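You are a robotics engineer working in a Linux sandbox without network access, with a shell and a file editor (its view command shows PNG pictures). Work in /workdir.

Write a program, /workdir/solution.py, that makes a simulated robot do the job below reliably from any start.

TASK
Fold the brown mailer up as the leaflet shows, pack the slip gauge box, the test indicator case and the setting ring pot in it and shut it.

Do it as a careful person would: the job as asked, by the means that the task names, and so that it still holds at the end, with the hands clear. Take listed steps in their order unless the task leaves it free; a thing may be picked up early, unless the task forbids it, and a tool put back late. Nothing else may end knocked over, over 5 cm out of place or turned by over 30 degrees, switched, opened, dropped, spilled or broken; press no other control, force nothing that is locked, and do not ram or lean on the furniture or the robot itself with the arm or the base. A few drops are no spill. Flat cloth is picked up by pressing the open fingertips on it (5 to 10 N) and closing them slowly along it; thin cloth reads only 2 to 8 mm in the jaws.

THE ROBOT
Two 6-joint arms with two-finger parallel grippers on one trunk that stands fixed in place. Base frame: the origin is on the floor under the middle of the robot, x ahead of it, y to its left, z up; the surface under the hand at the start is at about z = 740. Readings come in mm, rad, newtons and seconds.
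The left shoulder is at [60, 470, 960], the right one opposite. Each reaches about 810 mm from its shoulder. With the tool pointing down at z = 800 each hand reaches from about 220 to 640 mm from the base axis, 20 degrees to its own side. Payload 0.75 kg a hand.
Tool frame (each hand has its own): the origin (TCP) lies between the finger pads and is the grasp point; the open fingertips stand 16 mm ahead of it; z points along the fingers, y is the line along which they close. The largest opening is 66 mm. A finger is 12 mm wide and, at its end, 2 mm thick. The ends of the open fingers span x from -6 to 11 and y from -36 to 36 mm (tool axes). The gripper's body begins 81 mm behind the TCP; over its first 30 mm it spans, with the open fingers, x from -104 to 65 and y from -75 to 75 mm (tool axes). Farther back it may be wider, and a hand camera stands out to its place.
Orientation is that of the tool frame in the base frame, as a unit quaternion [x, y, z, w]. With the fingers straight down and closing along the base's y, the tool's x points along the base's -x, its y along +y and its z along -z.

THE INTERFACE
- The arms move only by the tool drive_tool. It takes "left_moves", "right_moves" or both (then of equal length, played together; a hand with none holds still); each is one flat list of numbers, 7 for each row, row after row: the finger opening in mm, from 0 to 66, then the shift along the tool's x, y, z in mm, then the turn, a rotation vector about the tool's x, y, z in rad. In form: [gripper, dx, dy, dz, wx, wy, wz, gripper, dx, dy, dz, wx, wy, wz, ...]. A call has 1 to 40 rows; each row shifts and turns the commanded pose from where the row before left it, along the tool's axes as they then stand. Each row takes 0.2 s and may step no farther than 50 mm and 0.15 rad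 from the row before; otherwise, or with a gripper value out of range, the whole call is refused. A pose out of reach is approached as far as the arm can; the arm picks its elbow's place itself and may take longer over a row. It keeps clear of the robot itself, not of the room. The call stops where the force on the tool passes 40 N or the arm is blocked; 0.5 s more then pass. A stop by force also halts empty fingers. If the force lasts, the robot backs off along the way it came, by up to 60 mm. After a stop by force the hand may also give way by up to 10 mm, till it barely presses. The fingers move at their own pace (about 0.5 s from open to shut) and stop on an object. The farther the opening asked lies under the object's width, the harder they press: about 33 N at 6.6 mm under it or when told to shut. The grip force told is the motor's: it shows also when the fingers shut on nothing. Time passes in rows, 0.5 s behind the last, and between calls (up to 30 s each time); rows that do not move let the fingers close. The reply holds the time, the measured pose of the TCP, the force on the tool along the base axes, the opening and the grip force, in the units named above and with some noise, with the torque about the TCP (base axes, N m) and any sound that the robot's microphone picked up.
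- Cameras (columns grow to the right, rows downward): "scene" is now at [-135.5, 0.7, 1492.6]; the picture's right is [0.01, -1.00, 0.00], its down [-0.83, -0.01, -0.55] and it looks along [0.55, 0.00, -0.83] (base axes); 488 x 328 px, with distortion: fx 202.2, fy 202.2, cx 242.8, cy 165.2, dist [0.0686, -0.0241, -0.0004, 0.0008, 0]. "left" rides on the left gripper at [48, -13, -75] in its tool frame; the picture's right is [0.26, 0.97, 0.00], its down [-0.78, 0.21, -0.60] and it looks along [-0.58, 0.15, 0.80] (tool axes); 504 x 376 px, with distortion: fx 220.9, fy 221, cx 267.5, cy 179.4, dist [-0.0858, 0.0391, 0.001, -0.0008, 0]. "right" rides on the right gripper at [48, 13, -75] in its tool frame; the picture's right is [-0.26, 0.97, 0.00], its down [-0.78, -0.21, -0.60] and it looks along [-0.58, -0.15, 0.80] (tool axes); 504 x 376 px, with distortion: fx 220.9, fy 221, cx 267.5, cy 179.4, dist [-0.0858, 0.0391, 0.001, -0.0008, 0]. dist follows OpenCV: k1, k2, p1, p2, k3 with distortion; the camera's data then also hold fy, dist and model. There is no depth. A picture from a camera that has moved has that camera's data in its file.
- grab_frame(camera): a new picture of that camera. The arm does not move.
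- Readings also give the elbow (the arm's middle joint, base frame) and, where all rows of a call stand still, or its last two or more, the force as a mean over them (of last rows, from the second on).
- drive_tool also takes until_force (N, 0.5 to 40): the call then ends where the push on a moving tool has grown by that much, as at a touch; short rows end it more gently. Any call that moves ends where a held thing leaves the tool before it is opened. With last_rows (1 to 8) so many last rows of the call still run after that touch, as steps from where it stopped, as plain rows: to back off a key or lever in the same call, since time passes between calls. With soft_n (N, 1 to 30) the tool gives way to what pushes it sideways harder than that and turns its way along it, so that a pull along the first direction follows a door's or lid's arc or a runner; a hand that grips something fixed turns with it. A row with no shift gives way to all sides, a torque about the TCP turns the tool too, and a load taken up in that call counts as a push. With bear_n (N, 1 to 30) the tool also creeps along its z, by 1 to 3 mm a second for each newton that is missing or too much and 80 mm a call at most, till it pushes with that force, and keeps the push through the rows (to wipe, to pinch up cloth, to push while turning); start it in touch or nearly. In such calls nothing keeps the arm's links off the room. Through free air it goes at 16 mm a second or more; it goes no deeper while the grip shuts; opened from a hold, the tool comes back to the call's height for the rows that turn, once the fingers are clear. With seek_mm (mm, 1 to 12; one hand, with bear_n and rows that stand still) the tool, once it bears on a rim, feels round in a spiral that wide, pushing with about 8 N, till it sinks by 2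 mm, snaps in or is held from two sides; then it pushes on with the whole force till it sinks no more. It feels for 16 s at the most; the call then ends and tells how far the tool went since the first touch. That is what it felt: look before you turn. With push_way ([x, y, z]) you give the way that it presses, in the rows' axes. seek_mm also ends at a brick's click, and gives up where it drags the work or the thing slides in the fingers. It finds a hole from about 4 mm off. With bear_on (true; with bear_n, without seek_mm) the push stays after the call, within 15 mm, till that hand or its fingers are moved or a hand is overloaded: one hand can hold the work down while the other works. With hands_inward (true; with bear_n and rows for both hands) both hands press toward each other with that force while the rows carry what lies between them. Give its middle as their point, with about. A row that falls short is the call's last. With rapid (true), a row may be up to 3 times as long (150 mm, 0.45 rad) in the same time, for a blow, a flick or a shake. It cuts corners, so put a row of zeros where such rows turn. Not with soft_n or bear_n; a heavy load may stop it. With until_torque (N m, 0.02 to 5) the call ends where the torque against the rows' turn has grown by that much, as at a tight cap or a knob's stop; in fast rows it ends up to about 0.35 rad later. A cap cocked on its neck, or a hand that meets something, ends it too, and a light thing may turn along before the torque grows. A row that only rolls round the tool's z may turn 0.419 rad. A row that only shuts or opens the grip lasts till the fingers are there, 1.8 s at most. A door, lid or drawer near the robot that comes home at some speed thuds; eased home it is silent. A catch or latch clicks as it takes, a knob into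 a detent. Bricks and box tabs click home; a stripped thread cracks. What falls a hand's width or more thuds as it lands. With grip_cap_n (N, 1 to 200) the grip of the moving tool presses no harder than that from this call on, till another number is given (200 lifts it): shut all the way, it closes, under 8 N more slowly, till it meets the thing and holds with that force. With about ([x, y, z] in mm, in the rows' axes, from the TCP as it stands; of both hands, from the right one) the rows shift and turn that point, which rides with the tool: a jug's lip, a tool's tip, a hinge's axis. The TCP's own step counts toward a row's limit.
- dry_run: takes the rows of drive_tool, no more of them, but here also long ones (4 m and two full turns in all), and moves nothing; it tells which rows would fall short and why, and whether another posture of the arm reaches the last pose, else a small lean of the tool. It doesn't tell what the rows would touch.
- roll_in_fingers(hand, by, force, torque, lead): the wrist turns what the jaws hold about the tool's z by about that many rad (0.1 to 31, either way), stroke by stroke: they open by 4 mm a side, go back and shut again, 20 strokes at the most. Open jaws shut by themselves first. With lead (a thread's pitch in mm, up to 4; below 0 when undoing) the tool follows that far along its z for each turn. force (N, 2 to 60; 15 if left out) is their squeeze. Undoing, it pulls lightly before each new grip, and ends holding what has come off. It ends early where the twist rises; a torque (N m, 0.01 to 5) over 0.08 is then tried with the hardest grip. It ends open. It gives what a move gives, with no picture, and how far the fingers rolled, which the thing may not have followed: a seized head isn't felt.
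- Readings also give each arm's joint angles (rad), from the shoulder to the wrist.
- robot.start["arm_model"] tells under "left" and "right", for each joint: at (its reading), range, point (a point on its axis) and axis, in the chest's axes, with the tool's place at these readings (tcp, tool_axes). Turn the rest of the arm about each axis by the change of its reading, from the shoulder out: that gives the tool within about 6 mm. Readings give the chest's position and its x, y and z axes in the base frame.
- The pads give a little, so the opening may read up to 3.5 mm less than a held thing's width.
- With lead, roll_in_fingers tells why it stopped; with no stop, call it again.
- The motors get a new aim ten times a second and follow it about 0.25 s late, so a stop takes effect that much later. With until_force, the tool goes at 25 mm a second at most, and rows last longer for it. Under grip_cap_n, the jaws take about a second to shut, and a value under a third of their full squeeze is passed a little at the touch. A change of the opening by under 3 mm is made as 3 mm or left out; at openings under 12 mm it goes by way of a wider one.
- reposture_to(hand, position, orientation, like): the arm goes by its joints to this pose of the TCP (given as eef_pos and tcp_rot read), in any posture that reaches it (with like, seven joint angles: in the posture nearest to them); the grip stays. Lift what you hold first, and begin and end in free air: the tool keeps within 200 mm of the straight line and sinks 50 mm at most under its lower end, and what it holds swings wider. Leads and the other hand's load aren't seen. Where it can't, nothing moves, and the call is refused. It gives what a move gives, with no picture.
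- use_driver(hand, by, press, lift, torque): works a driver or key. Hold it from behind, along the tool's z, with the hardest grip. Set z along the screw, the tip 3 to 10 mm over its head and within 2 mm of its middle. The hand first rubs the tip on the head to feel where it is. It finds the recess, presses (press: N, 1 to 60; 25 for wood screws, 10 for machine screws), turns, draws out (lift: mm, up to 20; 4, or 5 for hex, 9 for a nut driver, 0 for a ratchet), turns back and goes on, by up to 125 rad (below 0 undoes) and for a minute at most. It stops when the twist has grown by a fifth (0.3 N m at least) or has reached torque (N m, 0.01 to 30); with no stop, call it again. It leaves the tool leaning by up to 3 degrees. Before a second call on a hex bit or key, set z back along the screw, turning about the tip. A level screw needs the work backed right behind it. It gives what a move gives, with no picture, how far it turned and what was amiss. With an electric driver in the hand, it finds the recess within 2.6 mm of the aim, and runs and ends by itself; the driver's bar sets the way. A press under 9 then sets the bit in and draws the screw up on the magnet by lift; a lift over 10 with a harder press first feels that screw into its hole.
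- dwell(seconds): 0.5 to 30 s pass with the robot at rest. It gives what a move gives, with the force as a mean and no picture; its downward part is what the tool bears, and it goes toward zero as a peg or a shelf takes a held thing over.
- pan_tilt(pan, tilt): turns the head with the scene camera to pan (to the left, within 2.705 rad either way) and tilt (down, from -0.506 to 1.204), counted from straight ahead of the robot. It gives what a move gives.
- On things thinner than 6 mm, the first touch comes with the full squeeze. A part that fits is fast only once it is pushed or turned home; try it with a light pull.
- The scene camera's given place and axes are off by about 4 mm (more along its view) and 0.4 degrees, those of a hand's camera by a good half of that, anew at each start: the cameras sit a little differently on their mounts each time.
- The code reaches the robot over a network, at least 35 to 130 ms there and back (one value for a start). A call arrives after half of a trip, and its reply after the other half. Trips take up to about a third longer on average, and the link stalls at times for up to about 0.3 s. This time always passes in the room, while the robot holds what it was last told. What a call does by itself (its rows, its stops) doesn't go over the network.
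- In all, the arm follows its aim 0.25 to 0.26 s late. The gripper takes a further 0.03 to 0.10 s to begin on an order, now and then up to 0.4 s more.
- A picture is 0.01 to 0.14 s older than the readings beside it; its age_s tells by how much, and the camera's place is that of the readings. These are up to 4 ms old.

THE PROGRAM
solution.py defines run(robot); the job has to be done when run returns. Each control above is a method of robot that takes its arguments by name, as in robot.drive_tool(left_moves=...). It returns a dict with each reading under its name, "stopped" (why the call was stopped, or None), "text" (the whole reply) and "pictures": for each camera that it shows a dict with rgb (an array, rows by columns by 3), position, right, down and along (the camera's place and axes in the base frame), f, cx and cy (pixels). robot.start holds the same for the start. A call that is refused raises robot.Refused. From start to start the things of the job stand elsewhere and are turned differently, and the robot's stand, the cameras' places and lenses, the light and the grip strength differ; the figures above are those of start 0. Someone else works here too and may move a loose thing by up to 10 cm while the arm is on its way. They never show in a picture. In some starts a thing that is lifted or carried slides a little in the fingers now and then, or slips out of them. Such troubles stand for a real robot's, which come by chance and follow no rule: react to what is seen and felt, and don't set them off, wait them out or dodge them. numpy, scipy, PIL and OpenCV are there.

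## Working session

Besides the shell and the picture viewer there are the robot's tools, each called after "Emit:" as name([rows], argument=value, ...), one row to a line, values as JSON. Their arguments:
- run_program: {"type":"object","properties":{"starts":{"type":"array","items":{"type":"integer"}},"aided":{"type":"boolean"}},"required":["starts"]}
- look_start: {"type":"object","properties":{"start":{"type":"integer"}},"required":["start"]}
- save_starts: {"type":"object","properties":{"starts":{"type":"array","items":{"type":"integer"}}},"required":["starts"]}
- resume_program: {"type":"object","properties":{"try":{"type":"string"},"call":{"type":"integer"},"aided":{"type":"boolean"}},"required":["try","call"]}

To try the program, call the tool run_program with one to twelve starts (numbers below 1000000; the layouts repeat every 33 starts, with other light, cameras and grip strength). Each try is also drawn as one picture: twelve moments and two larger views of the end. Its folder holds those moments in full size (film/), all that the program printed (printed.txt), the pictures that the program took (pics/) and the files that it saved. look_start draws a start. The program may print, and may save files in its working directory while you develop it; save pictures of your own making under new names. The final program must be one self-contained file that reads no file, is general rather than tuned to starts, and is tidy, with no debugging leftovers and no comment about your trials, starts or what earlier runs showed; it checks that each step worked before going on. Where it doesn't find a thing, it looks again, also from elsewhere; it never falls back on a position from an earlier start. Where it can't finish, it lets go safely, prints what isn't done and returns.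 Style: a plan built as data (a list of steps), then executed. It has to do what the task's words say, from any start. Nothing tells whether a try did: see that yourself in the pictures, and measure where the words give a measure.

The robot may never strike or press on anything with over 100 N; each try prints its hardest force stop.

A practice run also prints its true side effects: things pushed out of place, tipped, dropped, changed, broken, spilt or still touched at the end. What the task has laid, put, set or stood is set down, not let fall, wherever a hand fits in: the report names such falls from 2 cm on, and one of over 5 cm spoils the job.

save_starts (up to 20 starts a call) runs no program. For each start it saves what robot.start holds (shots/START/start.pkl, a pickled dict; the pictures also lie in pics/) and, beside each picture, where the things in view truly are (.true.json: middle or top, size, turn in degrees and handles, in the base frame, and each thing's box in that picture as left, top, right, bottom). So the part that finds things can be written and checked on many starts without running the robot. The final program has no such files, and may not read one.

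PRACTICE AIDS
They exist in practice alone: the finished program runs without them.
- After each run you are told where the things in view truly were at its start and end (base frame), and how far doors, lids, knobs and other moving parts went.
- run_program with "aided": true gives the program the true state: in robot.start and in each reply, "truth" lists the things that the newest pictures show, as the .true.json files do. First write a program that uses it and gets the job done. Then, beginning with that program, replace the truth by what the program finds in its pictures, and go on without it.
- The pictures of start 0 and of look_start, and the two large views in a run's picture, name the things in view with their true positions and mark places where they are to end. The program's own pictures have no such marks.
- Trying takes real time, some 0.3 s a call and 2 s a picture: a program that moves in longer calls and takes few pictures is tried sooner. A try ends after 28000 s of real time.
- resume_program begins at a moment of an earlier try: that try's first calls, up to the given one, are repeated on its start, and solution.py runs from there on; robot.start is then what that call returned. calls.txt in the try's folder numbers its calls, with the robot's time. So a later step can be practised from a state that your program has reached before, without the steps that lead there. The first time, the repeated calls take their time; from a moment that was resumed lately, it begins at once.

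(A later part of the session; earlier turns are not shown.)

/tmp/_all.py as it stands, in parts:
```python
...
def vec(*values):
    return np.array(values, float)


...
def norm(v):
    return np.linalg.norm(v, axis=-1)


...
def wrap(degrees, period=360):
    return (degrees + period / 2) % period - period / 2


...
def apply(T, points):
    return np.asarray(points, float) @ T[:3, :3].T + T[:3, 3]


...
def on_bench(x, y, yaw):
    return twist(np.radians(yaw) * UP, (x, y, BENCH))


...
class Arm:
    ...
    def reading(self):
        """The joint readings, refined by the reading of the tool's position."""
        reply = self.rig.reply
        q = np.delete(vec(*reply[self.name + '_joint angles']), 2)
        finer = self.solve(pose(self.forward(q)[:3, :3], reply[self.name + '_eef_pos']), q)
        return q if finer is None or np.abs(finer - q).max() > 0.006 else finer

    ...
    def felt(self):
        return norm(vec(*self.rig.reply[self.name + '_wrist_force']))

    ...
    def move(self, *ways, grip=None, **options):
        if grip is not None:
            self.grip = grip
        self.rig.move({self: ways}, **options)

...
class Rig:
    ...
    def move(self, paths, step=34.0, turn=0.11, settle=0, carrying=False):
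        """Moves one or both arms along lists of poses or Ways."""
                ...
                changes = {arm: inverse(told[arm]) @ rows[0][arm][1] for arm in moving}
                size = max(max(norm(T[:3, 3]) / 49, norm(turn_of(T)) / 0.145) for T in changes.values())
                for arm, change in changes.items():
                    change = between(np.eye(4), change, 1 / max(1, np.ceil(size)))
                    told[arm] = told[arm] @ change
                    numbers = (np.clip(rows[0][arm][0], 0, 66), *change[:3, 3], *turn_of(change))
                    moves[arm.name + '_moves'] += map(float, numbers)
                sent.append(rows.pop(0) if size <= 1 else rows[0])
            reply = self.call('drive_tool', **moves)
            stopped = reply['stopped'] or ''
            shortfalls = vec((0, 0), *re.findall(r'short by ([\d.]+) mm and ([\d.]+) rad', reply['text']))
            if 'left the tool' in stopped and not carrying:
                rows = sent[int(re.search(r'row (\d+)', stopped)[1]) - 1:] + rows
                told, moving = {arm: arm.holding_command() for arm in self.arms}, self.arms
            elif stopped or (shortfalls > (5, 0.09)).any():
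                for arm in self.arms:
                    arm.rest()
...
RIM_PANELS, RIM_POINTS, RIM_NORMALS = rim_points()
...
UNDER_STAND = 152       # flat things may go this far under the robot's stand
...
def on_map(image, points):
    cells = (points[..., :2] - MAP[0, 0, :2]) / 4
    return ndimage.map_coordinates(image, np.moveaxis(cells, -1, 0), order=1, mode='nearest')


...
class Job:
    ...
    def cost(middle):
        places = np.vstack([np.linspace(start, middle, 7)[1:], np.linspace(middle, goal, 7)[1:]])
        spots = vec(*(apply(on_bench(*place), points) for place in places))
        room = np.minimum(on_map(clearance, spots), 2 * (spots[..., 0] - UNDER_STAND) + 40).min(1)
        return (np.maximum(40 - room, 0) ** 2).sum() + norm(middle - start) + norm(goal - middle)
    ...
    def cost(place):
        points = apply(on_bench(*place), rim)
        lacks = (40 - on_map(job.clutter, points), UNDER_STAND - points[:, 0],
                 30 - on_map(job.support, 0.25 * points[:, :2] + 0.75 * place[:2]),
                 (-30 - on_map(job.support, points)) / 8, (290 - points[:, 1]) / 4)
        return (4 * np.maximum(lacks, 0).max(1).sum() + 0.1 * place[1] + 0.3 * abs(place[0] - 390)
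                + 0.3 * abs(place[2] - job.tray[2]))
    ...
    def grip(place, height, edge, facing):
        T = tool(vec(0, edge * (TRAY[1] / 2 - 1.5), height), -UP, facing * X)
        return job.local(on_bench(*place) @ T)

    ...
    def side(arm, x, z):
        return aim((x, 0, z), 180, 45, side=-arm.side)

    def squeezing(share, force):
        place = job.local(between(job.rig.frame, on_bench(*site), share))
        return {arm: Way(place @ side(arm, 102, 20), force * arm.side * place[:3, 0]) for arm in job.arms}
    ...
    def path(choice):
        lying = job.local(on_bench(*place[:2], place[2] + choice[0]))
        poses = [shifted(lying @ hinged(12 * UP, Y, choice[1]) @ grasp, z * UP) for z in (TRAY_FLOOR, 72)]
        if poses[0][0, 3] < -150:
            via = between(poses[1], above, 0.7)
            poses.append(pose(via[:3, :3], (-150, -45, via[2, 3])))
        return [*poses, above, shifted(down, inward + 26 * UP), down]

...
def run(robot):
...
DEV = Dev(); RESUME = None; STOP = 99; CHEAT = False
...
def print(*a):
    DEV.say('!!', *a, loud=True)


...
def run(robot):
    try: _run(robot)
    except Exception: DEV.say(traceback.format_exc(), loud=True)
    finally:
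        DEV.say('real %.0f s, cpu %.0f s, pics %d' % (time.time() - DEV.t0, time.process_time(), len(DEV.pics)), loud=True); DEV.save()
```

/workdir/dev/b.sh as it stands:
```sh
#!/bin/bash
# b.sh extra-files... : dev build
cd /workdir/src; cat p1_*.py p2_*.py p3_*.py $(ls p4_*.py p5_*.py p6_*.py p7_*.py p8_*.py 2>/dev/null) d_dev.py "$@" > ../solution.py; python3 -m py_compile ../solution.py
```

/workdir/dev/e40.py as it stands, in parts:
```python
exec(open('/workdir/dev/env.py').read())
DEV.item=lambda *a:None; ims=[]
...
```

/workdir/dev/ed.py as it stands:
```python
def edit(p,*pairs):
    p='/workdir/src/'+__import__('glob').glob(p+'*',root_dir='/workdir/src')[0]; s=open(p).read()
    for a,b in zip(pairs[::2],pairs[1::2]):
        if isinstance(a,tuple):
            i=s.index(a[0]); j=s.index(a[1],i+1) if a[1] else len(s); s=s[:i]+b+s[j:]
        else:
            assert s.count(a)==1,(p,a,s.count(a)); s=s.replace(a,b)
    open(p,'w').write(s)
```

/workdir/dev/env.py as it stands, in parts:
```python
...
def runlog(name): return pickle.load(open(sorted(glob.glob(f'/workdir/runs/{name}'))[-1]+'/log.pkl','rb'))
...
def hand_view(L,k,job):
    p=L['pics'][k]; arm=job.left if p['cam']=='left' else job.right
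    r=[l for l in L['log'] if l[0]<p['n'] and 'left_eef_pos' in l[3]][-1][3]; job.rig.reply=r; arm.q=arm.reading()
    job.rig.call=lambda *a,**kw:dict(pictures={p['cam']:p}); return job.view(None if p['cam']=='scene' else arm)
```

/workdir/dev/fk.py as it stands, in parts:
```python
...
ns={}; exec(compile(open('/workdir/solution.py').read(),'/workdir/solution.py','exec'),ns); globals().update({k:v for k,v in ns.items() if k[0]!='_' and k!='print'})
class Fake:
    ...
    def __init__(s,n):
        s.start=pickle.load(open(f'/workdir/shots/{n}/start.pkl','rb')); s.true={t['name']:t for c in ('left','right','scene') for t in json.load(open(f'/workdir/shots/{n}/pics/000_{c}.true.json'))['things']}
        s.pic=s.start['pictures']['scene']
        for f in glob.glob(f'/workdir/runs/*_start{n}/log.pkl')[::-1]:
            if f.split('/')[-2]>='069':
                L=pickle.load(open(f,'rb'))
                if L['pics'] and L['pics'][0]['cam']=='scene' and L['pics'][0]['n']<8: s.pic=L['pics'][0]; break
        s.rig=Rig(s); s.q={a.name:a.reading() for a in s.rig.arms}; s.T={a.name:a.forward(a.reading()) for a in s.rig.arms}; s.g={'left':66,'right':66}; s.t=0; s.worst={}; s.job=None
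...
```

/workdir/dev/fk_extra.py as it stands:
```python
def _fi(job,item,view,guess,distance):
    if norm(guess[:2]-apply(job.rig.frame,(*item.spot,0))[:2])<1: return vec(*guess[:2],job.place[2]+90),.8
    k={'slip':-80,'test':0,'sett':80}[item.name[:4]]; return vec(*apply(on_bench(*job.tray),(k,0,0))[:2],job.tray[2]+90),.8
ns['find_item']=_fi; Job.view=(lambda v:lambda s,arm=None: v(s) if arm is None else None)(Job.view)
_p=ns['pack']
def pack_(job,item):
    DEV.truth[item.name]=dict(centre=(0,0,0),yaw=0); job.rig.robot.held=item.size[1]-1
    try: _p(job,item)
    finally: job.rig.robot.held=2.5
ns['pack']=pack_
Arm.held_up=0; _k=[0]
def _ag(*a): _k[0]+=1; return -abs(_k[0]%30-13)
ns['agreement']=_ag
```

```bash
cd /workdir && cat > /tmp/a.py <<'E'
exec(open('/workdir/dev/env.py').read())
for name,a,b,h in (('079_start42',533,536,'left'),('079_start42',552,555,'left'),('079_start36',103,105,'left'),('079_start39',198,200,'right')):
  L=runlog(name)
  for n,name,k,r,*_ in L['log']:
    if a<=n<=b and name=='drive_tool':
        R=np.reshape(k.get(h+'_moves',[]),(-1,7))
        print(n,len(R),r[h+'_eef_pos'],r[h+'_wrist_force'],r[h+'_joint angles'],r['stopped'] and r['text'][:420].replace('\n',' | '))
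        if r['stopped']: print(np.round(R[:,1:4],1).tolist()[:34])
E
python3 /tmp/a.py
```

```text
533 10 [373.2, 427.0, 809.1] [1.4, -0.9, 1.8] [0.131, 0.206, 0.0, 2.255, 0.016, 0.644, 0.124] None
534 1 [372.6, 426.9, 778.1] [0.4, 0.8, 1.9] [0.133, 0.297, 0.0, 2.269, 0.016, 0.536, 0.124] None
535 2 [369.4, 426.8, 760.6] [-1.6, 1.3, 7.4] [0.134, 0.354, 0.0, 2.269, 0.016, 0.501, 0.134] time_s: 953.3 | left_eef_pos: [369.4, 426.8, 760.6] | left_tcp_rot: [-0.007, 1.0, -0.005, 0.009] | left_wrist_force: [-1.6, 1.3, 7.4] | left_wrist_torque: [-0.09, 0.06, -0.03] | left_grip_width: 27.7 | left_gripper_force: 0.1 | left_joint angles: [0.134, 0.354, 0.0, 2.269, 0.016, 0.501, 0.134] | left_elbow: [218.1, 449.0, 1221.0] | right_eef_pos: [374.0, -150.7, 968.3] | right_tcp_rot: [-0.563, 0.793, 0.129, 0.197] | right_wrist_force: [0
[[-0.0, -1.0, 10.1], [0.2, 0.2, 6.3]]
552 10 [374.3, 421.6, 806.3] [-0.1, 0.0, 0.8] [0.147, 0.22, 0.0, 2.246, 0.016, 0.644, 0.14] None
553 1 [374.3, 421.8, 774.9] [0.2, 0.2, 1.9] [0.147, 0.314, 0.0, 2.257, 0.017, 0.538, 0.14] None
554 2 [373.1, 421.5, 761.9] [0.2, -0.1, 0.7] [0.148, 0.353, 0.0, 2.264, 0.019, 0.49, 0.14] None
555 4 [373.1, 420.9, 761.1] [1.6, 0.4, 7.6] [0.15, 0.354, 0.0, 2.265, 0.019, 0.485, 0.141] None
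103 2 [341.3, 17.3, 767.4] [-0.8, 0.4, 1.2] [0.951, 0.675, 0.0, 1.688, 0.494, 0.363, -0.834] None
104 4 [342.4, 16.2, 761.7] [1.2, -2.3, 11.4] [0.953, 0.689, 0.0, 1.686, 0.511, 0.342, -0.857] None
105 18 [503.4, 41.7, 759.3] [2.6, -1.2, 3.7] [0.677, 0.96, 0.0, 1.124, 0.443, 0.719, -0.956] time_s: 177.2 | left_eef_pos: [503.4, 41.7, 759.3] | left_tcp_rot: [0.606, 0.76, -0.146, 0.187] | left_wrist_force: [2.6, -1.2, 3.7] | left_wrist_torque: [0.07, 0.01, -0.05] | left_grip_width: 0.0 | left_gripper_force: 0.1 | left_joint angles: [0.677, 0.96, 0.0, 1.124, 0.443, 0.719, -0.956] | left_elbow: [278.0, 295.1, 1083.1] | right_eef_pos: [431.6, -283.3, 762.3] | right_tcp_rot: [-0.419, 0.876, 0.097, 0.218] | right_wrist_force: [-1.3
[[-4.7, 16.3, -1.8], [1.3, 14.5, -0.7], [1.4, 14.5, -0.7], [1.4, 14.6, -0.7], [1.6, 14.6, -0.7], [1.9, 14.8, -0.8], [-0.8, 10.7, 0.8], [-0.9, 10.6, 0.8], [-0.9, 10.6, 0.8], [-0.9, 10.6, 0.8], [-0.9, 10.6, 0.8], [-0.9, 10.5, 0.8], [-2.8, 10.5, 1.9], [-2.8, 10.5, 1.9], [-2.8, 10.4, 1.9], [-2.8, 10.4, 1.9], [-2.8, 10.3, 1.9], [-1.6, -17.7, 7.8]]
198 2 [556.4, -153.4, 775.0] [1.1, 0.0, 1.7] [0.471, 0.817, 0.0, 1.374, 0.545, 0.579, -0.932] None
199 4 [555.0, -154.6, 765.0] [-0.1, -0.4, 11.1] [0.471, 0.834, 0.0, 1.374, 0.55, 0.569, -0.944] None
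200 40 [304.7, -313.2, 759.4] [0.7, 0.8, 0.5] [0.365, 0.3, 0.0, 2.606, 1.981, 0.326, -2.573] time_s: 335.5 | left_eef_pos: [382.0, -18.0, 760.5] | left_tcp_rot: [0.68, 0.697, -0.156, 0.165] | left_wrist_force: [-2.7, 2.4, 1.6] | left_wrist_torque: [-0.03, -0.03, 0.06] | left_grip_width: 0.0 | left_gripper_force: 22.9 | left_joint angles: [0.899, 0.855, 0.0, 1.328, 0.459, 0.63, -0.977] | left_elbow: [225.1, 262.1, 1112.1] | right_eef_pos: [304.7, -313.2, 759.4] | right_tcp_rot: [-0.463, 0.855, 0.127, 0.196] | right_wrist_force: [0
[[-3.8, -1.9, -18.2], [10.4, 0.9, -5.1], [10.4, 0.9, -5.1], [10.4, 0.9, -5.1], [10.4, 1.0, -5.1], [10.4, 1.0, -5.1], [10.4, 1.0, -5.1], [10.4, 1.0, -5.1], [9.8, 4.4, -5.0], [9.9, 4.4, -5.0], [9.9, 4.4, -5.0], [9.9, 4.3, -5.0], [9.9, 4.3, -5.0], [10.0, 4.3, -5.0], [10.0, 4.3, -5.0], [8.1, 6.2, -3.9], [8.2, 6.2, -3.9], [8.2, 6.2, -3.9], [8.2, 6.2, -3.9], [8.2, 6.2, -3.9], [8.2, 6.2, -3.9], [8.2, 6.3, -3.9], [6.5, 9.5, -2.9], [6.7, 8.7, -3.2], [6.1, 9.2, -3.2], [6.6, 8.7, -3.2], [6.8, 8.5, -3.2], [6.8, 8.4, -3.2], [-6.1, -13.2, 6.6], [-8.2, -10.9, 2.6], [-8.1, -10.9, 2.6], [-8.3, -7.3, 4.2], [-8.4, -7.3, 4.2], [-8.4, -7.2, 4.2]]
```

```bash
cd /workdir && cat > /tmp/a.py <<'E'
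exec(open('/workdir/dev/env.py').read())
for d in sorted(glob.glob('/workdir/runs/07[789]*')):
    L=pickle.load(open(d+'/log.pkl','rb')); last=None; out=[]
    for k in L['looks']:
        if k['kind']!='look': continue
        if 'slide the blank' in k['tag']:
            p=k['place']-last; a=k['true'][0]-last; p[2]=wrap(p[2]); a[2]=wrap(a[2]); out.append('%d,%d,%d>%d,%d,%d'%(*p,*a))
        last=k['true'][0]
    print(d[-10:],' | '.join(out))
E
python3 /tmp/a.py
```

```text
77_start33 0,73,-19>11,52,-11 | -14,170,-46>-25,142,-34 | 19,24,-8>18,20,-6
77_start34 0,0,0>-1,-2,0 | 0,0,0>-1,0,0 | 0,0,0>0,0,0 | 0,0,0>-1,-1,-1 | 1,0,0>-1,0,0 | 0,0,0>-1,0,0 | 54,106,-43>51,86,-32 | 67,137,-61>41,114,-44
77_start35 8,155,0>20,134,-1 | -7,147,-62>4,101,-39 | -14,76,-36>-7,64,-30
77_start37 29,214,-69>4,182,-53 | 22,30,-13>16,26,-11
77_start38 -7,133,0>4,99,-1 | -51,-61,-22>-24,-59,-14 | -9,54,-28>0,45,-18 | 12,182,-43>-4,148,-30 | 17,32,-9>17,29,-8
77_start40 58,114,-73>63,80,-52 | -12,39,-24>-10,37,-22
77_start41 -15,109,0>-6,93,0 | -19,105,-21>-18,88,-17 | 0,37,-3>-1,32,-3
77_start46 -27,82,-35>-10,61,-24 | 8,158,-58>-6,124,-40 | 16,32,-16>15,27,-14
78_start34 25,50,-21>24,32,-15 | 78,170,-73>42,137,-53 | 47,51,-26>39,41,-21
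78_start43 16,107,-70>22,62,-49 | -12,45,-20>-7,34,-16
78_start45 13,74,-20>8,53,-14 | 41,150,-44>22,129,-35 | 11,15,-5>9,13,-5
78_start48 -39,127,0>-17,82,0 | -30,87,-24>-26,72,-19 | -36,103,-30>-26,81,-21
78_start49 74,121,-62>54,104,-50 | 13,9,-7>10,8,-6
78_start50 -18,128,-51>-12,107,-40 | -2,14,-7>-4,10,-6
78_start51 -14,111,0>-8,90,-4 | -26,48,-80>-4,31,-46 | -12,101,-16>-7,86,-12
78_start52 78,177,-75>36,146,-55 | 42,28,-19>36,26,-17
78_start53 -44,102,-24>-39,90,-20 | -24,63,-13>-19,56,-10
78_start54 11,62,-14>10,53,-11 | 9,48,-11>4,39,-8 | 41,167,-43>12,137,-30 | 25,26,-9>18,22,-8
79_start36 32,165,0>38,145,-1 | -93,69,3>-71,59,2 | 2,0,0>15,57,-26 | 82,70,-43>63,65,-34
79_start39 41,149,0>40,128,-1 | -67,3,13>-56,4,10 | 98,168,-66>79,124,-47 | 11,44,-17>38,37,0 | -22,-86,-57>23,-76,-18 | -64,64,2>-47,55,6 | -6,25,-1>22,26,1 | -35,-9,-2>-3,2,6 | 2,0,0>25,-78,-28 | -58,78,25>-37,75,21
79_start42 67,90,-49>58,80,-43
79_start44 -30,128,0>-15,89,-1 | -30,112,21>-19,92,16 | -23,75,13>-14,63,10
79_start47 78,26,-71>66,6,-55 | 2,18,-13>3,15,-11
79_start55 49,176,-77>-31,130,-41 | 83,50,-38>51,36,-24 | 30,5,-10>23,-1,-8
79_start56 0,99,-58>11,73,-38 | 30,57,-66>18,32,-49 | 6,21,-14>5,16,-12
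79_start58 -19,144,0>-10,130,-1 | -31,150,-82>-3,89,-50 | -24,70,-37>-16,54,-28
79_start60 8,47,-12>9,36,-9 | 34,166,-46>15,148,-36
79_start62 36,44,-84>45,19,-61 | -18,27,-26>-12,22,-23
79_start63 3,59,-18>9,44,-13 | 1,48,-15>6,33,-10 | -2,86,-29>6,51,-19 | -13,122,-39>4,95,-23 | -18,22,-13>-8,6,-7
79_start65 62,113,-19>44,93,-12
```

```bash
cd /workdir && cat > /tmp/e.py <<'E'
import sys; sys.path.insert(0,'/workdir/dev')
from ed import edit
edit('p6',
("    def cost(middle):\n        places = np.vstack", "    middles = "), '''    def cost(middle):
        places = np.vstack([np.linspace(start, middle, 7)[:-1], np.linspace(middle, goal, 7)])
        spots = vec(*(apply(on_bench(*place), points) for place in places[1:]))
        room = np.minimum(on_map(clearance, spots), 2 * (spots[..., 0] - UNDER_STAND) + 36).min(1)
        return (1 + np.maximum(36 - room, 0) ** 2 / 25) @ norm(np.diff(places, axis=0))
''',
"arm.move(grip(job.tray, 5.5, *choice), step=8)", "arm.move(grip(job.tray, 7, *choice), step=4)",
"grip(place, 5.5, *choice)", "grip(place, 7, *choice)")
edit('p7',
"place @ side(arm, 102, 20), force", "place @ side(arm, 98, 20), force",
"squeezing(share, 5) for share in np.linspace(0, 1, 6)] + [squeezing(1, 0)]", "squeezing(share, 6) for share in np.linspace(0, 1, 6)]",
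"side(arm, 102, 20)] for arm in job.arms}, step=12)", "side(arm, 106, 20)] for arm in job.arms}, step=12)")
E
python3 /tmp/e.py; dev/b.sh; cat > /tmp/sim.py <<'E'
import sys; argv=sys.argv[1:]; sys.argv=sys.argv[:1]
src=open('/workdir/dev/fk.py').read().split("v='-v'")[0]; exec(src)
rng=np.random.default_rng(0); _d=ns['drag_blank']; trace=[]
def drag(job):
    a=job.place; _d(job); p=job.place-a; p[2]=wrap(p[2]); e=p*(.8,.8,.7)+rng.normal(size=3)*(.07,.07,.03)*norm(p)+rng.normal(size=3)*(2,2,1)
    job.place=a+e; trace.append('%d,%d,%d'%tuple(p))
    for s in np.linspace(0,1,8):
        P=apply(on_bench(*a+s*e),RIM_POINTS[::3]); gaps.append((on_map(job.clutter,P).min(),P[:,0].min()))
ns['PLAN'][:]=[p._replace(act=drag) if p.act==_d else p for p in ns['PLAN']][:5]
for n in map(int,argv):
    trace=[]; gaps=[]; DEV.__init__(); F=Fake(n); run(F); j=F.job
    print(n,j.flat_site,len(trace),' | '.join(trace),'gap',np.min(gaps,0),[l for _,l in DEV.lines if '!!' in l and 'is folded' not in l or 'Trace' in l])
E
(python3 /tmp/sim.py $(seq 0 16) > /tmp/f1.txt 2>&1 & python3 /tmp/sim.py $(seq 17 32) > /tmp/f2.txt 2>&1; wait); cat /tmp/f1.txt /tmp/f2.txt | cut -c1-220
```

```text
0 [ 408.  -42. -152.] 3 -1,118,0 | -2,144,-59 | -15,13,-11 gap [ 19.6 197.2] []
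1 [ 384.  -48. -158.] 3 43,109,0 | 33,112,-83 | 3,32,-32 gap [  5.3 165.2] []
2 [ 408.  -42. -152.] 3 0,157,0 | 4,187,-78 | -24,24,-29 gap [ 17.8 210.8] []
3 [ 400.  -48. -155.] 4 19,164,0 | 26,166,-56 | 16,75,-36 | -7,-3,-9 gap [ 16.1 192.8] []
4 [ 404.  -42. -152.] 3 3,49,-15 | 15,161,-57 | 16,21,-21 gap [ 50.3 200.3] []
5 [ 388.  -48. -152.] 3 -9,135,0 | -7,167,-71 | 6,48,-26 gap [ 14.  176.9] []
6 [ 384.  -30. -158.] 3 39,146,0 | 38,181,-64 | -13,19,-17 gap [-20.9 169.4] []
7 [ 392.  -36. -158.] 2 21,117,-71 | 10,5,-33 gap [ -4.1 182.1] []
8 [ 384.  -54. -146.] 3 -26,100,0 | -36,72,-5 | 11,66,-1 gap [  5.7 180.8] []
9 [ 408.  -42. -149.] 2 60,89,-49 | 8,12,-18 gap [ 67.8 213.2] []
10 [ 400.  -42. -149.] 2 5,113,-66 | -10,23,-10 gap [  7.3 199.9] []
11 [ 408.  -42. -155.] 3 -35,132,0 | -29,124,22 | -21,52,9 gap [ 39.5 196. ] []
12 [ 388.  -36. -152.] 3 -64,44,24 | 72,171,-72 | 1,-10,-15 gap [  8.8 188.3] []
13 [ 384.  -36. -146.] 3 -20,42,-7 | -35,200,-66 | 15,52,-14 gap [ 19.2 176.6] []
14 [ 408.  -42. -152.] 2 79,35,-71 | -4,-3,-24 gap [ 11.  201.6] []
15 [ 408.  -42. -152.] 3 -44,126,0 | -43,108,-35 | -16,57,-25 gap [ 17.5 202.2] []
16 [ 384.  -54. -155.] 2 69,98,-71 | -27,1,-16 gap [-16.3 177.8] []
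17 [ 400.  -48. -158.] 2 -43,116,-57 | 0,20,-19 gap [ 15.6 190.9] []
18 [ 384.  -54. -146.] 3 -31,112,0 | -10,137,-57 | -8,10,-14 gap [ 21.  186.9] []
19 [ 408.  -42. -152.] 2 74,184,-75 | 24,39,-21 gap [103.8 208.7] []
20 [ 400.  -42. -152.] 2 -61,91,-25 | -42,68,-20 gap [ 16.4 205.3] []
21 [ 392.  -42. -152.] 4 10,62,-14 | 9,50,-11 | 42,175,-47 | -23,10,-16 gap [ 20.5 190.1] []
22 [ 408.  -42. -155.] 3 26,129,-56 | 19,59,-41 | 4,0,-12 gap [ 50.  200.8] []
23 [ 392.  -42. -158.] 3 5,102,-78 | 24,51,-45 | 2,9,-13 gap [ 13.6 180.8] []
24 [ 384.  -36. -158.] 2 30,84,-66 | 9,5,-35 gap [-18.9 177.4] []
25 [ 408.  -42. -152.] 4 -18,146,0 | -16,36,-53 | 17,137,-49 | 30,5,-14 gap [  8.1 195.8] []
26 [ 408.  -24. -146.] 2 37,57,-81 | 17,21,-37 gap [ 30.2 204.9] []
27 [ 396.  -42. -155.] 3 3,81,-17 | 35,137,-47 | -25,8,-17 gap [ 26.8 190.4] []
28 [ 408.  -42. -152.] 2 22,73,-64 | 0,17,-21 gap [ 84.9 202. ] []
29 [ 392.  -30. -158.] 2 16,57,-84 | 3,11,-33 gap [ -8.8 183.6] []
30 [ 392.  -42. -152.] 3 -2,82,-27 | -8,185,-64 | -3,-5,-12 gap [ 36.4 192. ] []
31 [ 408.  -42. -152.] 4 -23,70,28 | -34,98,44 | -9,74,36 | 13,24,14 gap [ 91.4 186.5] []
32 [ 400.  -48. -158.] 1 53,115,-26 gap [ 34.  173.7] []
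```

```bash
cd /workdir && dev/b.sh && python3 dev/fk.py 3 6 14 | cut -c1-200; rm -rf /tmp/src_080; cp -r src /tmp/src_080
```

```text
3 t 753 leaf [ 685. -185.  -10.] tray [449.   12.3 176. ] [322. 324. 180.] drags 3 {'back wall up:bench': -5, 'ings in and :stand': 3}
6 t 756 leaf [ 640. -145.  -16.] tray [360.3  21.7 176. ] [286. 324. 180.] drags 3 {'back wall up:bench': -3, 'back wall up:leaf': 1, 'ings in and :stand': 3}
14 t 720 leaf [670.   0.   0.] tray [502.7 208.3 169.5] [322. 360. 180.] drags 2 {'back wall up:bench': -3, 'ings in and :stand': 3}
```

Emit:
run_program(starts=[72,69,73,79,57,59,61,64,81,84], aided=true)

```text
start 72: the program ran to its end; ended at 942 s after 554 calls; force stops 0; side effects: parcel tray was pushed out of place; picture: runs/080_start72/film.png
truly, at the start (base frame, mm): brown mailer middle [312.0, -312.0, 741.0], turned -107.0 degrees; slip gauge box middle [437.0, 12.0, 754.0], turned -91.0 degrees; brown mailer inside top [316.0, -313.0, 743.0], turned -107.0 degrees; test indicator case middle [358.0, 19.0, 754.0], turned -100.0 degrees; setting ring pot middle [280.0, 26.0, 754.0], turned -95.0 degrees; outgoing tray middle [358.0, 19.0, 747.0], turned -95.0 degrees; brown mailer left inner wall middle [365.0, -136.0, 741.0], turned to 0.0 degrees (shut 90.0, open 0.0); brown mailer left front ear middle [268.0, -174.0, 741.0], turned to -0.0 degrees (shut 90.0, open 0.0); brown mailer left wall top middle [356.0, -164.0, 741.0], turned to 0.0 degrees (shut 90.0, open 0.0); brown mailer left outer wall middle [348.0, -192.0, 741.0], turned to -0.0 degrees (shut 90.0, open 0.0); red banana plug middle [452.0, 145.0, 746.0], turned -90.0 degrees; brown mailer right back ear middle [356.0, -450.0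, 741.0], turned to 0.0 degrees (shut 90.0, open 0.0); red banana plug middle [452.0, 185.0, 746.0], turned -90.0 degrees; brown mailer back wall middle [392.0, -336.0, 741.0], turned to -0.0 degrees (shut 90.0, open 0.0); brown mailer left back ear middle [424.0, -221.0, 741.0], turned to 0.0 degrees (shut 90.0, open 0.0); brown mailer right lid wing middle [440.0, -461.0, 741.0], turned to 0.0 degrees (shut 90.0, open 0.0)
truly, at the end (base frame, mm): brown mailer middle [386.0, -13.0, 741.0], turned -90.0 degrees; slip gauge box middle [389.0, -64.0, 753.0], turned 180.0 degrees; brown mailer inside top [390.0, -13.0, 743.0], turned -90.0 degrees; test indicator case middle [386.0, 36.0, 753.0], turned 178.0 degrees; brown mailer left lid wing middle [442.0, 94.0, 851.0], turned to 0.1 degrees (shut 90.0, open 0.0); brown mailer right lid wing middle [443.0, -119.0, 851.0], turned to -0.8 degrees (shut 90.0, open 0.0); brown mailer tuck flap middle [441.0, -12.0, 927.0], turned to 1.3 degrees (shut 90.0, open 0.0); brown mailer right wall top middle [386.0, -108.0, 795.0], turned to 79.5 degrees (shut 90.0, open 0.0); brown mailer left wall top middle [386.0, 83.0, 795.0], turned to 79.5 degrees (shut 90.0, open 0.0); brown mailer lid middle [442.0, -12.0, 849.0], turned to 0.4 degrees (shut 90.0, open 0.0); brown mailer right inner wall middle [386.0, -104.0, 770.0], turned to 99.6 degrees (shut 90.0, open 0.0); brown mailer right outer wall middle [386.0, -111.0, 768.0], turned to 89.6 degrees (shut 90.0, open 0.0); brown mailer right front ear middle [354.0, -108.0, 767.0], turned to 89.5 degrees (shut 90.0, open 0.0); brown mailer left inner wall middle [386.0, 79.0, 770.0], turned to 99.6 degrees (shut 90.0, open 0.0); brown mailer left outer wall middle [386.0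, 86.0, 768.0], turned to 89.6 degrees (shut 90.0, open 0.0); brown mailer front wall middle [329.0, -13.0, 768.0], turned to 89.9 degrees (shut 90.0, open 0.0)
truly, parts that move: brown mailer left inner wall turns from 90 (shut) to 0 (open) degrees: 0 at the start, 0 to 110.8 on the way, 99.6 at the end; brown mailer left front ear turns from 90 (shut) to 0 (open) degrees: -0 at the start, -0 to 156.2 on the way, 89.5 at the end; brown mailer left wall top turns from 90 (shut) to 0 (open) degrees: 0 at the start, -0.3 to 98.6 on the way, 79.5 at the end; brown mailer left outer wall turns from 90 (shut) to 0 (open) degrees: -0 at the start, -0.1 to 90.5 on the way, 89.6 at the end; brown mailer right back ear turns from 90 (shut) to 0 (open) degrees: 0 at the start, -41.1 to 150.8 on the way, 89.5 at the end; brown mailer back wall turns from 90 (shut) to 0 (open) degrees: -0 at the start, -0 to 160.8 on the way, 89.9 at the end; brown mailer left back ear turns from 90 (shut) to 0 (open) degrees: 0 at the start, -73.8 to 152.1 on the way, 89.5 at the end; brown mailer right lid wing turns from 90 (shut) to 0 (open) degrees: 0 at the start, -0.9 to 0.2 on the way, -0.8 at the end

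start 69: the program ran to its end; ended at 813 s after 428 calls; force stops 0; side effects: parcel tray was pushed out of place; picture: runs/080_start69/film.png
truly, at the start (base frame, mm): brown mailer middle [360.0, -369.0, 741.0], turned -96.0 degrees; slip gauge box middle [526.0, 2.0, 754.0], turned -90.0 degrees; brown mailer inside top [364.0, -369.0, 743.0], turned -96.0 degrees; test indicator case middle [446.0, 7.0, 754.0], turned -99.0 degrees; setting ring pot middle [369.0, 13.0, 754.0], turned -94.0 degrees; brown mailer back wall middle [443.0, -377.0, 741.0], turned to -0.0 degrees (shut 90.0, open 0.0); brown mailer right back ear middle [429.0, -496.0, 741.0], turned to 0.0 degrees (shut 90.0, open 0.0); brown mailer lid middle [524.0, -385.0, 741.0], turned to -0.0 degrees (shut 90.0, open 0.0); brown mailer right outer wall middle [348.0, -493.0, 741.0], turned to -0.0 degrees (shut 90.0, open 0.0); brown mailer right lid wing middle [514.0, -491.0, 741.0], turned to 0.0 degrees (shut 90.0, open 0.0); brown mailer right wall top middle [345.0, -523.0, 741.0], turned to 0.0 degrees (shut 90.0, open 0.0); brown mailer front wall middle [278.0, -361.0, 741.0], turned to 0.0 degrees (shut 90.0, open 0.0); brown mailer left back ear middle [453.0, -258.0, 741.0], turned to 0.0 degrees (shut 90.0, open 0.0); brown mailer left outer wall middle [372.0, -244.0, 741.0], turned to -0.0 degrees (shut 90.0, open 0.0); brown mailer right inner wall middle [342.0, -552.0, 741.0], turned to 0.0 degrees (shut 90.0, open 0.0); brown mailer right front ear middle [267.0, -480.0, 741.0], turned to -0.0 degrees (shut 90.0, open 0.0)
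truly, at the end (base frame, mm): brown mailer middle [416.0, -13.0, 741.0], turned -90.0 degrees; slip gauge box middle [398.0, 337.0, 754.0], turned -86.0 degrees; brown mailer inside top [420.0, -13.0, 743.0], turned -90.0 degrees; test indicator case middle [318.0, 338.0, 754.0], turned -95.0 degrees; setting ring pot middle [240.0, 337.0, 754.0], turned -90.0 degrees; brown mailer left lid wing middle [472.0, 93.0, 851.0], turned to 0.1 degrees (shut 90.0, open 0.0); brown mailer right lid wing middle [473.0, -119.0, 851.0], turned to -0.1 degrees (shut 90.0, open 0.0); brown mailer tuck flap middle [472.0, -13.0, 927.0], turned to 1.3 degrees (shut 90.0, open 0.0); brown mailer left wall top middle [415.0, 82.0, 795.0], turned to 79.7 degrees (shut 90.0, open 0.0); brown mailer right wall top middle [416.0, -109.0, 795.0], turned to 80.3 degrees (shut 90.0, open 0.0); brown mailer left outer wall middle [415.0, 85.0, 768.0], turned to 89.6 degrees (shut 90.0, open 0.0); brown mailer left inner wall middle [415.0, 78.0, 770.0], turned to 99.5 degrees (shut 90.0, open 0.0); brown mailer lid middle [473.0, -13.0, 849.0], turned to 0.3 degrees (shut 90.0, open 0.0); brown mailer right inner wall middle [416.0, -105.0, 770.0], turned to 98.9 degrees (shut 90.0, open 0.0); brown mailer right outer wall middle [416.0, -112.0, 768.0], turned to 89.5 degrees (shut 90.0, open 0.0); brown mailer front wall middle [359.0, -14.0, 768.0], turned to 89.8 degrees (shut 90.0, open 0.0)
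truly, parts that move: brown mailer back wall turns from 90 (shut) to 0 (open) degrees: -0 at the start, -0 to 160.6 on the way, 89.6 at the end; brown mailer right back ear turns from 90 (shut) to 0 (open) degrees: 0 at the start, -40.3 to 152.2 on the way, 89.5 at the end; brown mailer lid turns from 90 (shut) to 0 (open) degrees: -0 at the start, -0 to 1.7 on the way, 0.3 at the end; brown mailer right outer wall turns from 90 (shut) to 0 (open) degrees: -0 at the start, -0 to 90.5 on the way, 89.5 at the end; brown mailer right lid wing turns from 90 (shut) to 0 (open) degrees: 0 at the start, -0.1 to 0.2 on the way, -0.1 at the end; brown mailer right wall top turns from 90 (shut) to 0 (open) degrees: 0 at the start, -0.6 to 98.2 on the way, 80.3 at the end; brown mailer front wall turns from 90 (shut) to 0 (open) degrees: 0 at the start, 0 to 90.9 on the way, 89.8 at the end; brown mailer left back ear turns from 90 (shut) to 0 (open) degrees: 0 at the start, -73.1 to 148.2 on the way, 89.5 at the end

start 73: the program ran to its end; ended at 928 s after 524 calls; force stops 0; side effects: parcel tray was pushed out of place; picture: runs/080_start73/film.png
truly, at the start (base frame, mm): brown mailer middle [361.0, -150.0, 741.0], turned -81.0 degrees; slip gauge box middle [567.0, 130.0, 754.0], turned -91.0 degrees; brown mailer inside top [365.0, -149.0, 743.0], turned -81.0 degrees; test indicator case middle [487.0, 136.0, 754.0], turned -100.0 degrees; setting ring pot middle [410.0, 143.0, 754.0], turned -95.0 degrees; brown mailer front wall middle [279.0, -162.0, 741.0], turned to 0.0 degrees (shut 90.0, open 0.0); brown mailer left outer wall middle [342.0, -26.0, 741.0], turned to -0.0 degrees (shut 90.0, open 0.0); brown mailer back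 wall middle [443.0, -137.0, 741.0], turned to -0.0 degrees (shut 90.0, open 0.0); brown mailer left front ear middle [262.0, -44.0, 741.0], turned to -0.0 degrees (shut 90.0, open 0.0); brown mailer left wall top middle [338.0, 3.0, 741.0], turned to 0.0 degrees (shut 90.0, open 0.0); brown mailer left back ear middle [424.0, -19.0, 741.0], turned to 0.0 degrees (shut 90.0, open 0.0); brown mailer right outer wall middle [379.0, -273.0, 741.0], turned to -0.0 degrees (shut 90.0, open 0.0); brown mailer right front ear middle [298.0, -280.0, 741.0], turned to -0.0 degrees (shut 90.0, open 0.0); brown mailer left inner wall middle [333.0, 32.0, 741.0], turned to 0.0 degrees (shut 90.0, open 0.0); brown mailer right back ear middle [459.0, -256.0, 741.0], turned to 0.0 degrees (shut 90.0, open 0.0); brown mailer right wall top middle [384.0, -303.0, 741.0], turned to 0.0 degrees (shut 90.0, open 0.0)
truly, at the end (base frame, mm): brown mailer middle [414.0, -16.0, 741.0], turned -89.0 degrees; slip gauge box middle [426.0, -75.0, 753.0], turned -175.0 degrees; brown mailer inside top [418.0, -16.0, 743.0], turned -89.0 degrees; test indicator case middle [418.0, 36.0, 753.0], turned 180.0 degrees; setting ring pot middle [416.0, -19.0, 753.0], turned 152.0 degrees; brown mailer left lid wing middle [473.0, 92.0, 851.0], turned to 0.0 degrees (shut 90.0, open 0.0); brown mailer right lid wing middle [478.0, -120.0, 851.0], turned to -1.2 degrees (shut 90.0, open 0.0); brown mailer tuck flap middle [461.0, -14.0, 920.0], turned to 49.8 degrees (shut 90.0, open 0.0); brown mailer right wall top middle [416.0, -111.0, 795.0], turned to 79.8 degrees (shut 90.0, open 0.0); brown mailer left wall top middle [411.0, 80.0, 795.0], turned to 79.0 degrees (shut 90.0, open 0.0);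 brown mailer right front ear middle [384.0, -112.0, 767.0], turned to 89.5 degrees (shut 90.0, open 0.0); brown mailer right outer wall middle [416.0, -114.0, 768.0], turned to 89.5 degrees (shut 90.0, open 0.0); brown mailer right inner wall middle [416.0, -107.0, 770.0], turned to 99.3 degrees (shut 90.0, open 0.0); brown mailer lid middle [475.0, -14.0, 849.0], turned to -0.1 degrees (shut 90.0, open 0.0); brown mailer left inner wall middle [411.0, 76.0, 770.0], turned to 100.1 degrees (shut 90.0, open 0.0); brown mailer left outer wall middle [411.0, 83.0, 768.0], turned to 89.6 degrees (shut 90.0, open 0.0)
truly, parts that move: brown mailer front wall turns from 90 (shut) to 0 (open) degrees: 0 at the start, 0 to 91.5 on the way, 90 at the end; brown mailer left outer wall turns from 90 (shut) to 0 (open) degrees: -0 at the start, -0 to 90.5 on the way, 89.6 at the end; brown mailer back wall turns from 90 (shut) to 0 (open) degrees: -0 at the start, -0 to 162.7 on the way, 87.3 at the end; brown mailer left front ear turns from 90 (shut) to 0 (open) degrees: -0 at the start, -0 to 149.2 on the way, 89.5 at the end; brown mailer left wall top turns from 90 (shut) to 0 (open) degrees: 0 at the start, -0.3 to 88.1 on the way, 79 at the end; brown mailer left back ear turns from 90 (shut) to 0 (open) degrees: 0 at the start, -78.8 to 162.9 on the way, 89.6 at the end; brown mailer right outer wall turns from 90 (shut) to 0 (open) degrees: -0 at the start, -0 to 90.5 on the way, 89.5 at the end; brown mailer right front ear turns from 90 (shut) to 0 (open) degrees: -0 at the start, -0 to 160.8 on the way, 89.5 at the end

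start 79: the program ran to its end; ended at 1081 s after 616 calls; force stops 0; side effects: none; picture: runs/080_start79/film.png
truly, at the start (base frame, mm): brown mailer middle [417.0, -262.0, 741.0], turned -79.0 degrees; slip gauge box middle [415.0, 21.0, 754.0], turned -153.0 degrees; brown mailer inside top [421.0, -261.0, 743.0], turned -79.0 degrees; test indicator case middle [384.0, 94.0, 754.0], turned -162.0 degrees; setting ring pot middle [354.0, 166.0, 754.0], turned -157.0 degrees; brown mailer front wall middle [336.0, -278.0, 741.0], turned to 0.0 degrees (shut 90.0, open 0.0); brown mailer right front ear middle [360.0, -395.0, 741.0], turned to -0.0 degrees (shut 90.0, open 0.0); brown mailer left front ear middle [313.0, -161.0, 741.0], turned to -0.0 degrees (shut 90.0, open 0.0); brown mailer right outer wall middle [442.0, -384.0, 741.0], turned to -0.0 degrees (shut 90.0, open 0.0); brown mailer left outer wall middle [393.0, -139.0, 741.0], turned to -0.0 degrees (shut 90.0, open 0.0); brown mailer right wall top middle [447.0, -414.0, 741.0], turned to 0.0 degrees (shut 90.0, open 0.0); brown mailer back wall middle [499.0, -245.0, 741.0], turned to -0.0 degrees (shut 90.0, open 0.0); brown mailer left wall top middle [387.0, -110.0, 741.0], turned to 0.0 degrees (shut 90.0, open 0.0); brown mailer right inner wall middle [453.0, -442.0, 741.0], turned to 0.0 degrees (shut 90.0, open 0.0); brown mailer right back ear middle [521.0, -363.0, 741.0], turned to 0.0 degrees (shut 90.0, open 0.0); outgoing tray middle [384.0, 94.0, 747.0], turned -157.0 degrees
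truly, at the end (base frame, mm): brown mailer left wall top middle [395.0, -99.0, 795.0], turned to 80.2 degrees (shut 90.0, open 0.0); brown mailer right wall top middle [395.0, -289.0, 795.0], turned to 79.8 degrees (shut 90.0, open 0.0); brown mailer left lid wing middle [395.0, -107.0, 773.0], turned to 88.8 degrees (shut 90.0, open 0.0); brown mailer left outer wall middle [395.0, -96.0, 768.0], turned to 89.6 degrees (shut 90.0, open 0.0); brown mailer left inner wall middle [395.0, -103.0, 770.0], turned to 98.9 degrees (shut 90.0, open 0.0); brown mailer right lid wing middle [395.0, -282.0, 773.0], turned to 88.8 degrees (shut 90.0, open 0.0); brown mailer right inner wall middle [395.0, -286.0, 770.0], turned to 99.4 degrees (shut 90.0, open 0.0); brown mailer right outer wall middle [395.0, -293.0, 768.0], turned to 89.6 degrees (shut 90.0, open 0.0); brown mailer lid middle [396.0, -194.0, 792.0], turned to 91.3 degrees (shut 90.0, open 0.0); brown mailer front wall middle [338.0, -194.0, 768.0], turned to 89.4 degrees (shut 90.0, open 0.0); brown mailer tuck flap middle [341.0, -194.0, 767.0], turned to 88.2 degrees (shut 90.0, open 0.0); brown mailer back wall middle [451.0, -194.0, 768.0], turned to 91.1 degrees (shut 90.0, open 0.0); outgoing tray middle [382.0, 100.0, 747.0], turned -158.0 degrees; red banana plug middle [552.0, 145.0, 746.0], turned -90.0 degrees; red banana plug middle [552.0, 185.0, 746.0], turned -90.0 degrees; yellow banana plug middle [552.0, 230.0, 746.0], turned -90.0 degrees
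truly, parts that move: brown mailer front wall turns from 90 (shut) to 0 (open) degrees: 0 at the start, -0.1 to 91.3 on the way, 89.4 at the end; brown mailer right front ear turns from 90 (shut) to 0 (open) degrees: -0 at the start, -0 to 154.1 on the way, 89.5 at the end; brown mailer left front ear turns from 90 (shut) to 0 (open) degrees: -0 at the start, -0 to 158.3 on the way, 89.5 at the end; brown mailer right outer wall turns from 90 (shut) to 0 (open) degrees: -0 at the start, -0 to 90.5 on the way, 89.6 at the end; brown mailer left outer wall turns from 90 (shut) to 0 (open) degrees: -0 at the start, -0 to 90.5 on the way, 89.6 at the end; brown mailer right wall top turns from 90 (shut) to 0 (open) degrees: 0 at the start, -0.7 to 98.4 on the way, 79.8 at the end; brown mailer back wall turns from 90 (shut) to 0 (open) degrees: -0 at the start, -0 to 160.3 on the way, 91.1 at the end; brown mailer left wall top turns from 90 (shut) to 0 (open) degrees: 0 at the start, -0.3 to 99.2 on the way, 80.2 at the end

start 57: the program ran to its end; ended at 757 s after 419 calls; force stops 0; side effects: parcel tray was pushed out of place; picture: runs/080_start57/film.png
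truly, at the start (base frame, mm): brown mailer middle [348.0, -96.0, 741.0], turned -87.0 degrees; slip gauge box middle [553.0, 241.0, 754.0], turned -89.0 degrees; brown mailer inside top [352.0, -96.0, 743.0], turned -87.0 degrees; test indicator case middle [473.0, 246.0, 754.0], turned -98.0 degrees; setting ring pot middle [395.0, 250.0, 754.0], turned -93.0 degrees; brown mailer front wall middle [265.0, -99.0, 741.0], turned to 0.0 degrees (shut 90.0, open 0.0); outgoing tray middle [473.0, 246.0, 747.0], turned -93.0 degrees; brown mailer back wall middle [431.0, -92.0, 741.0], turned to -0.0 degrees (shut 90.0, open 0.0); brown mailer right outer wall middle [353.0, -221.0, 741.0], turned to -0.0 degrees (shut 90.0, open 0.0); brown mailer right front ear middle [272.0, -219.0, 741.0], turned to -0.0 degrees (shut 90.0, open 0.0); brown mailer left outer wall middle [342.0, 29.0, 741.0], turned to -0.0 degrees (shut 90.0, open 0.0); brown mailer right back ear middle [435.0, -212.0, 741.0], turned to 0.0 degrees (shut 90.0, open 0.0); brown mailer left front ear middle [261.0, 20.0, 741.0], turned to -0.0 degrees (shut 90.0, open 0.0); brown mailer right wall top middle [355.0, -250.0, 741.0], turned to 0.0 degrees (shut 90.0, open 0.0); brown mailer left back ear middle [424.0, 27.0, 741.0], turned to 0.0 degrees (shut 90.0, open 0.0); brown mailer left wall top middle [341.0, 59.0, 741.0], turned to 0.0 degrees (shut 90.0, open 0.0)
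truly, at the end (base frame, mm): brown mailer middle [409.0, -17.0, 741.0], turned -90.0 degrees; slip gauge box middle [449.0, 358.0, 754.0], turned -87.0 degrees; brown mailer inside top [413.0, -17.0, 743.0], turned -90.0 degrees; test indicator case middle [369.0, 359.0, 754.0], turned -96.0 degrees; setting ring pot middle [291.0, 361.0, 754.0], turned -91.0 degrees; brown mailer left lid wing middle [465.0, 89.0, 851.0], turned to 0.1 degrees (shut 90.0, open 0.0); brown mailer right lid wing middle [464.0, -123.0, 851.0], turned to 0.3 degrees (shut 90.0, open 0.0); brown mailer tuck flap middle [463.0, -17.0, 927.0], turned to 1.3 degrees (shut 90.0, open 0.0); brown mailer left wall top middle [409.0, 78.0, 795.0], turned to 79.6 degrees (shut 90.0, open 0.0); brown mailer right wall top middle [409.0, -112.0, 795.0], turned to 79.5 degrees (shut 90.0, open 0.0); brown mailer lid middle [465.0, -17.0, 849.0], turned to 0.1 degrees (shut 90.0, open 0.0); brown mailer left inner wall middle [409.0, 75.0, 770.0], turned to 99.5 degrees (shut 90.0, open 0.0); brown mailer left outer wall middle [409.0, 82.0, 768.0], turned to 89.6 degrees (shut 90.0, open 0.0); brown mailer right inner wall middle [409.0, -108.0, 770.0], turned to 99.6 degrees (shut 90.0, open 0.0); brown mailer right outer wall middle [409.0, -115.0, 768.0], turned to 89.6 degrees (shut 90.0, open 0.0); brown mailer front wall middle [352.0, -17.0, 768.0], turned to 89.9 degrees (shut 90.0, open 0.0)
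truly, parts that move: brown mailer front wall turns from 90 (shut) to 0 (open) degrees: 0 at the start, 0 to 91.2 on the way, 89.9 at the end; brown mailer back wall turns from 90 (shut) to 0 (open) degrees: -0 at the start, -0 to 160.7 on the way, 90.4 at the end; brown mailer right outer wall turns from 90 (shut) to 0 (open) degrees: -0 at the start, -0 to 90.5 on the way, 89.6 at the end; brown mailer right front ear turns from 90 (shut) to 0 (open) degrees: -0 at the start, -0 to 152.3 on the way, 89.5 at the end; brown mailer left outer wall turns from 90 (shut) to 0 (open) degrees: -0 at the start, -0 to 90.5 on the way, 89.6 at the end; brown mailer right back ear turns from 90 (shut) to 0 (open) degrees: 0 at the start, -73.5 to 150.2 on the way, 89.5 at the end; brown mailer left front ear turns from 90 (shut) to 0 (open) degrees: -0 at the start, -0 to 156.7 on the way, 89.5 at the end; brown mailer right wall top turns from 90 (shut) to 0 (open) degrees: 0 at the start, 0 to 98.8 on the way, 79.5 at the end

start 59: the program ran to its end; ended at 1015 s after 560 calls; force stops 0; side effects: none; picture: runs/080_start59/film.png
truly, at the start (base frame, mm): brown mailer middle [358.0, -87.0, 741.0], turned -54.0 degrees; slip gauge box middle [419.0, 230.0, 754.0], turned 91.0 degrees; brown mailer inside top [362.0, -85.0, 743.0], turned -54.0 degrees; test indicator case middle [499.0, 225.0, 754.0], turned 82.0 degrees; setting ring pot middle [577.0, 221.0, 754.0], turned 87.0 degrees; brown mailer back wall middle [426.0, -38.0, 741.0], turned to -0.0 degrees (shut 90.0, open 0.0); brown mailer left outer wall middle [285.0, 14.0, 741.0], turned to -0.0 degrees (shut 90.0, open 0.0); brown mailer front wall middle [291.0, -136.0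, 741.0], turned to 0.0 degrees (shut 90.0, open 0.0); brown mailer left back ear middle [354.0, 58.0, 741.0], turned to 0.0 degrees (shut 90.0, open 0.0); brown mailer left wall top middle [267.0, 38.0, 741.0], turned to 0.0 degrees (shut 90.0, open 0.0); brown mailer left front ear middle [222.0, -38.0, 741.0], turned to -0.0 degrees (shut 90.0, open 0.0); brown mailer left inner wall middle [250.0, 62.0, 741.0], turned to 0.0 degrees (shut 90.0, open 0.0); brown mailer lid middle [491.0, 10.0, 741.0], turned to -0.0 degrees (shut 90.0, open 0.0); brown mailer right outer wall middle [432.0, -188.0, 741.0], turned to -0.0 degrees (shut 90.0, open 0.0); red banana plug middle [502.0, 395.0, 746.0], turned -90.0 degrees; brown mailer right back ear middle [495.0, -136.0, 741.0], turned to 0.0 degrees (shut 90.0, open 0.0)
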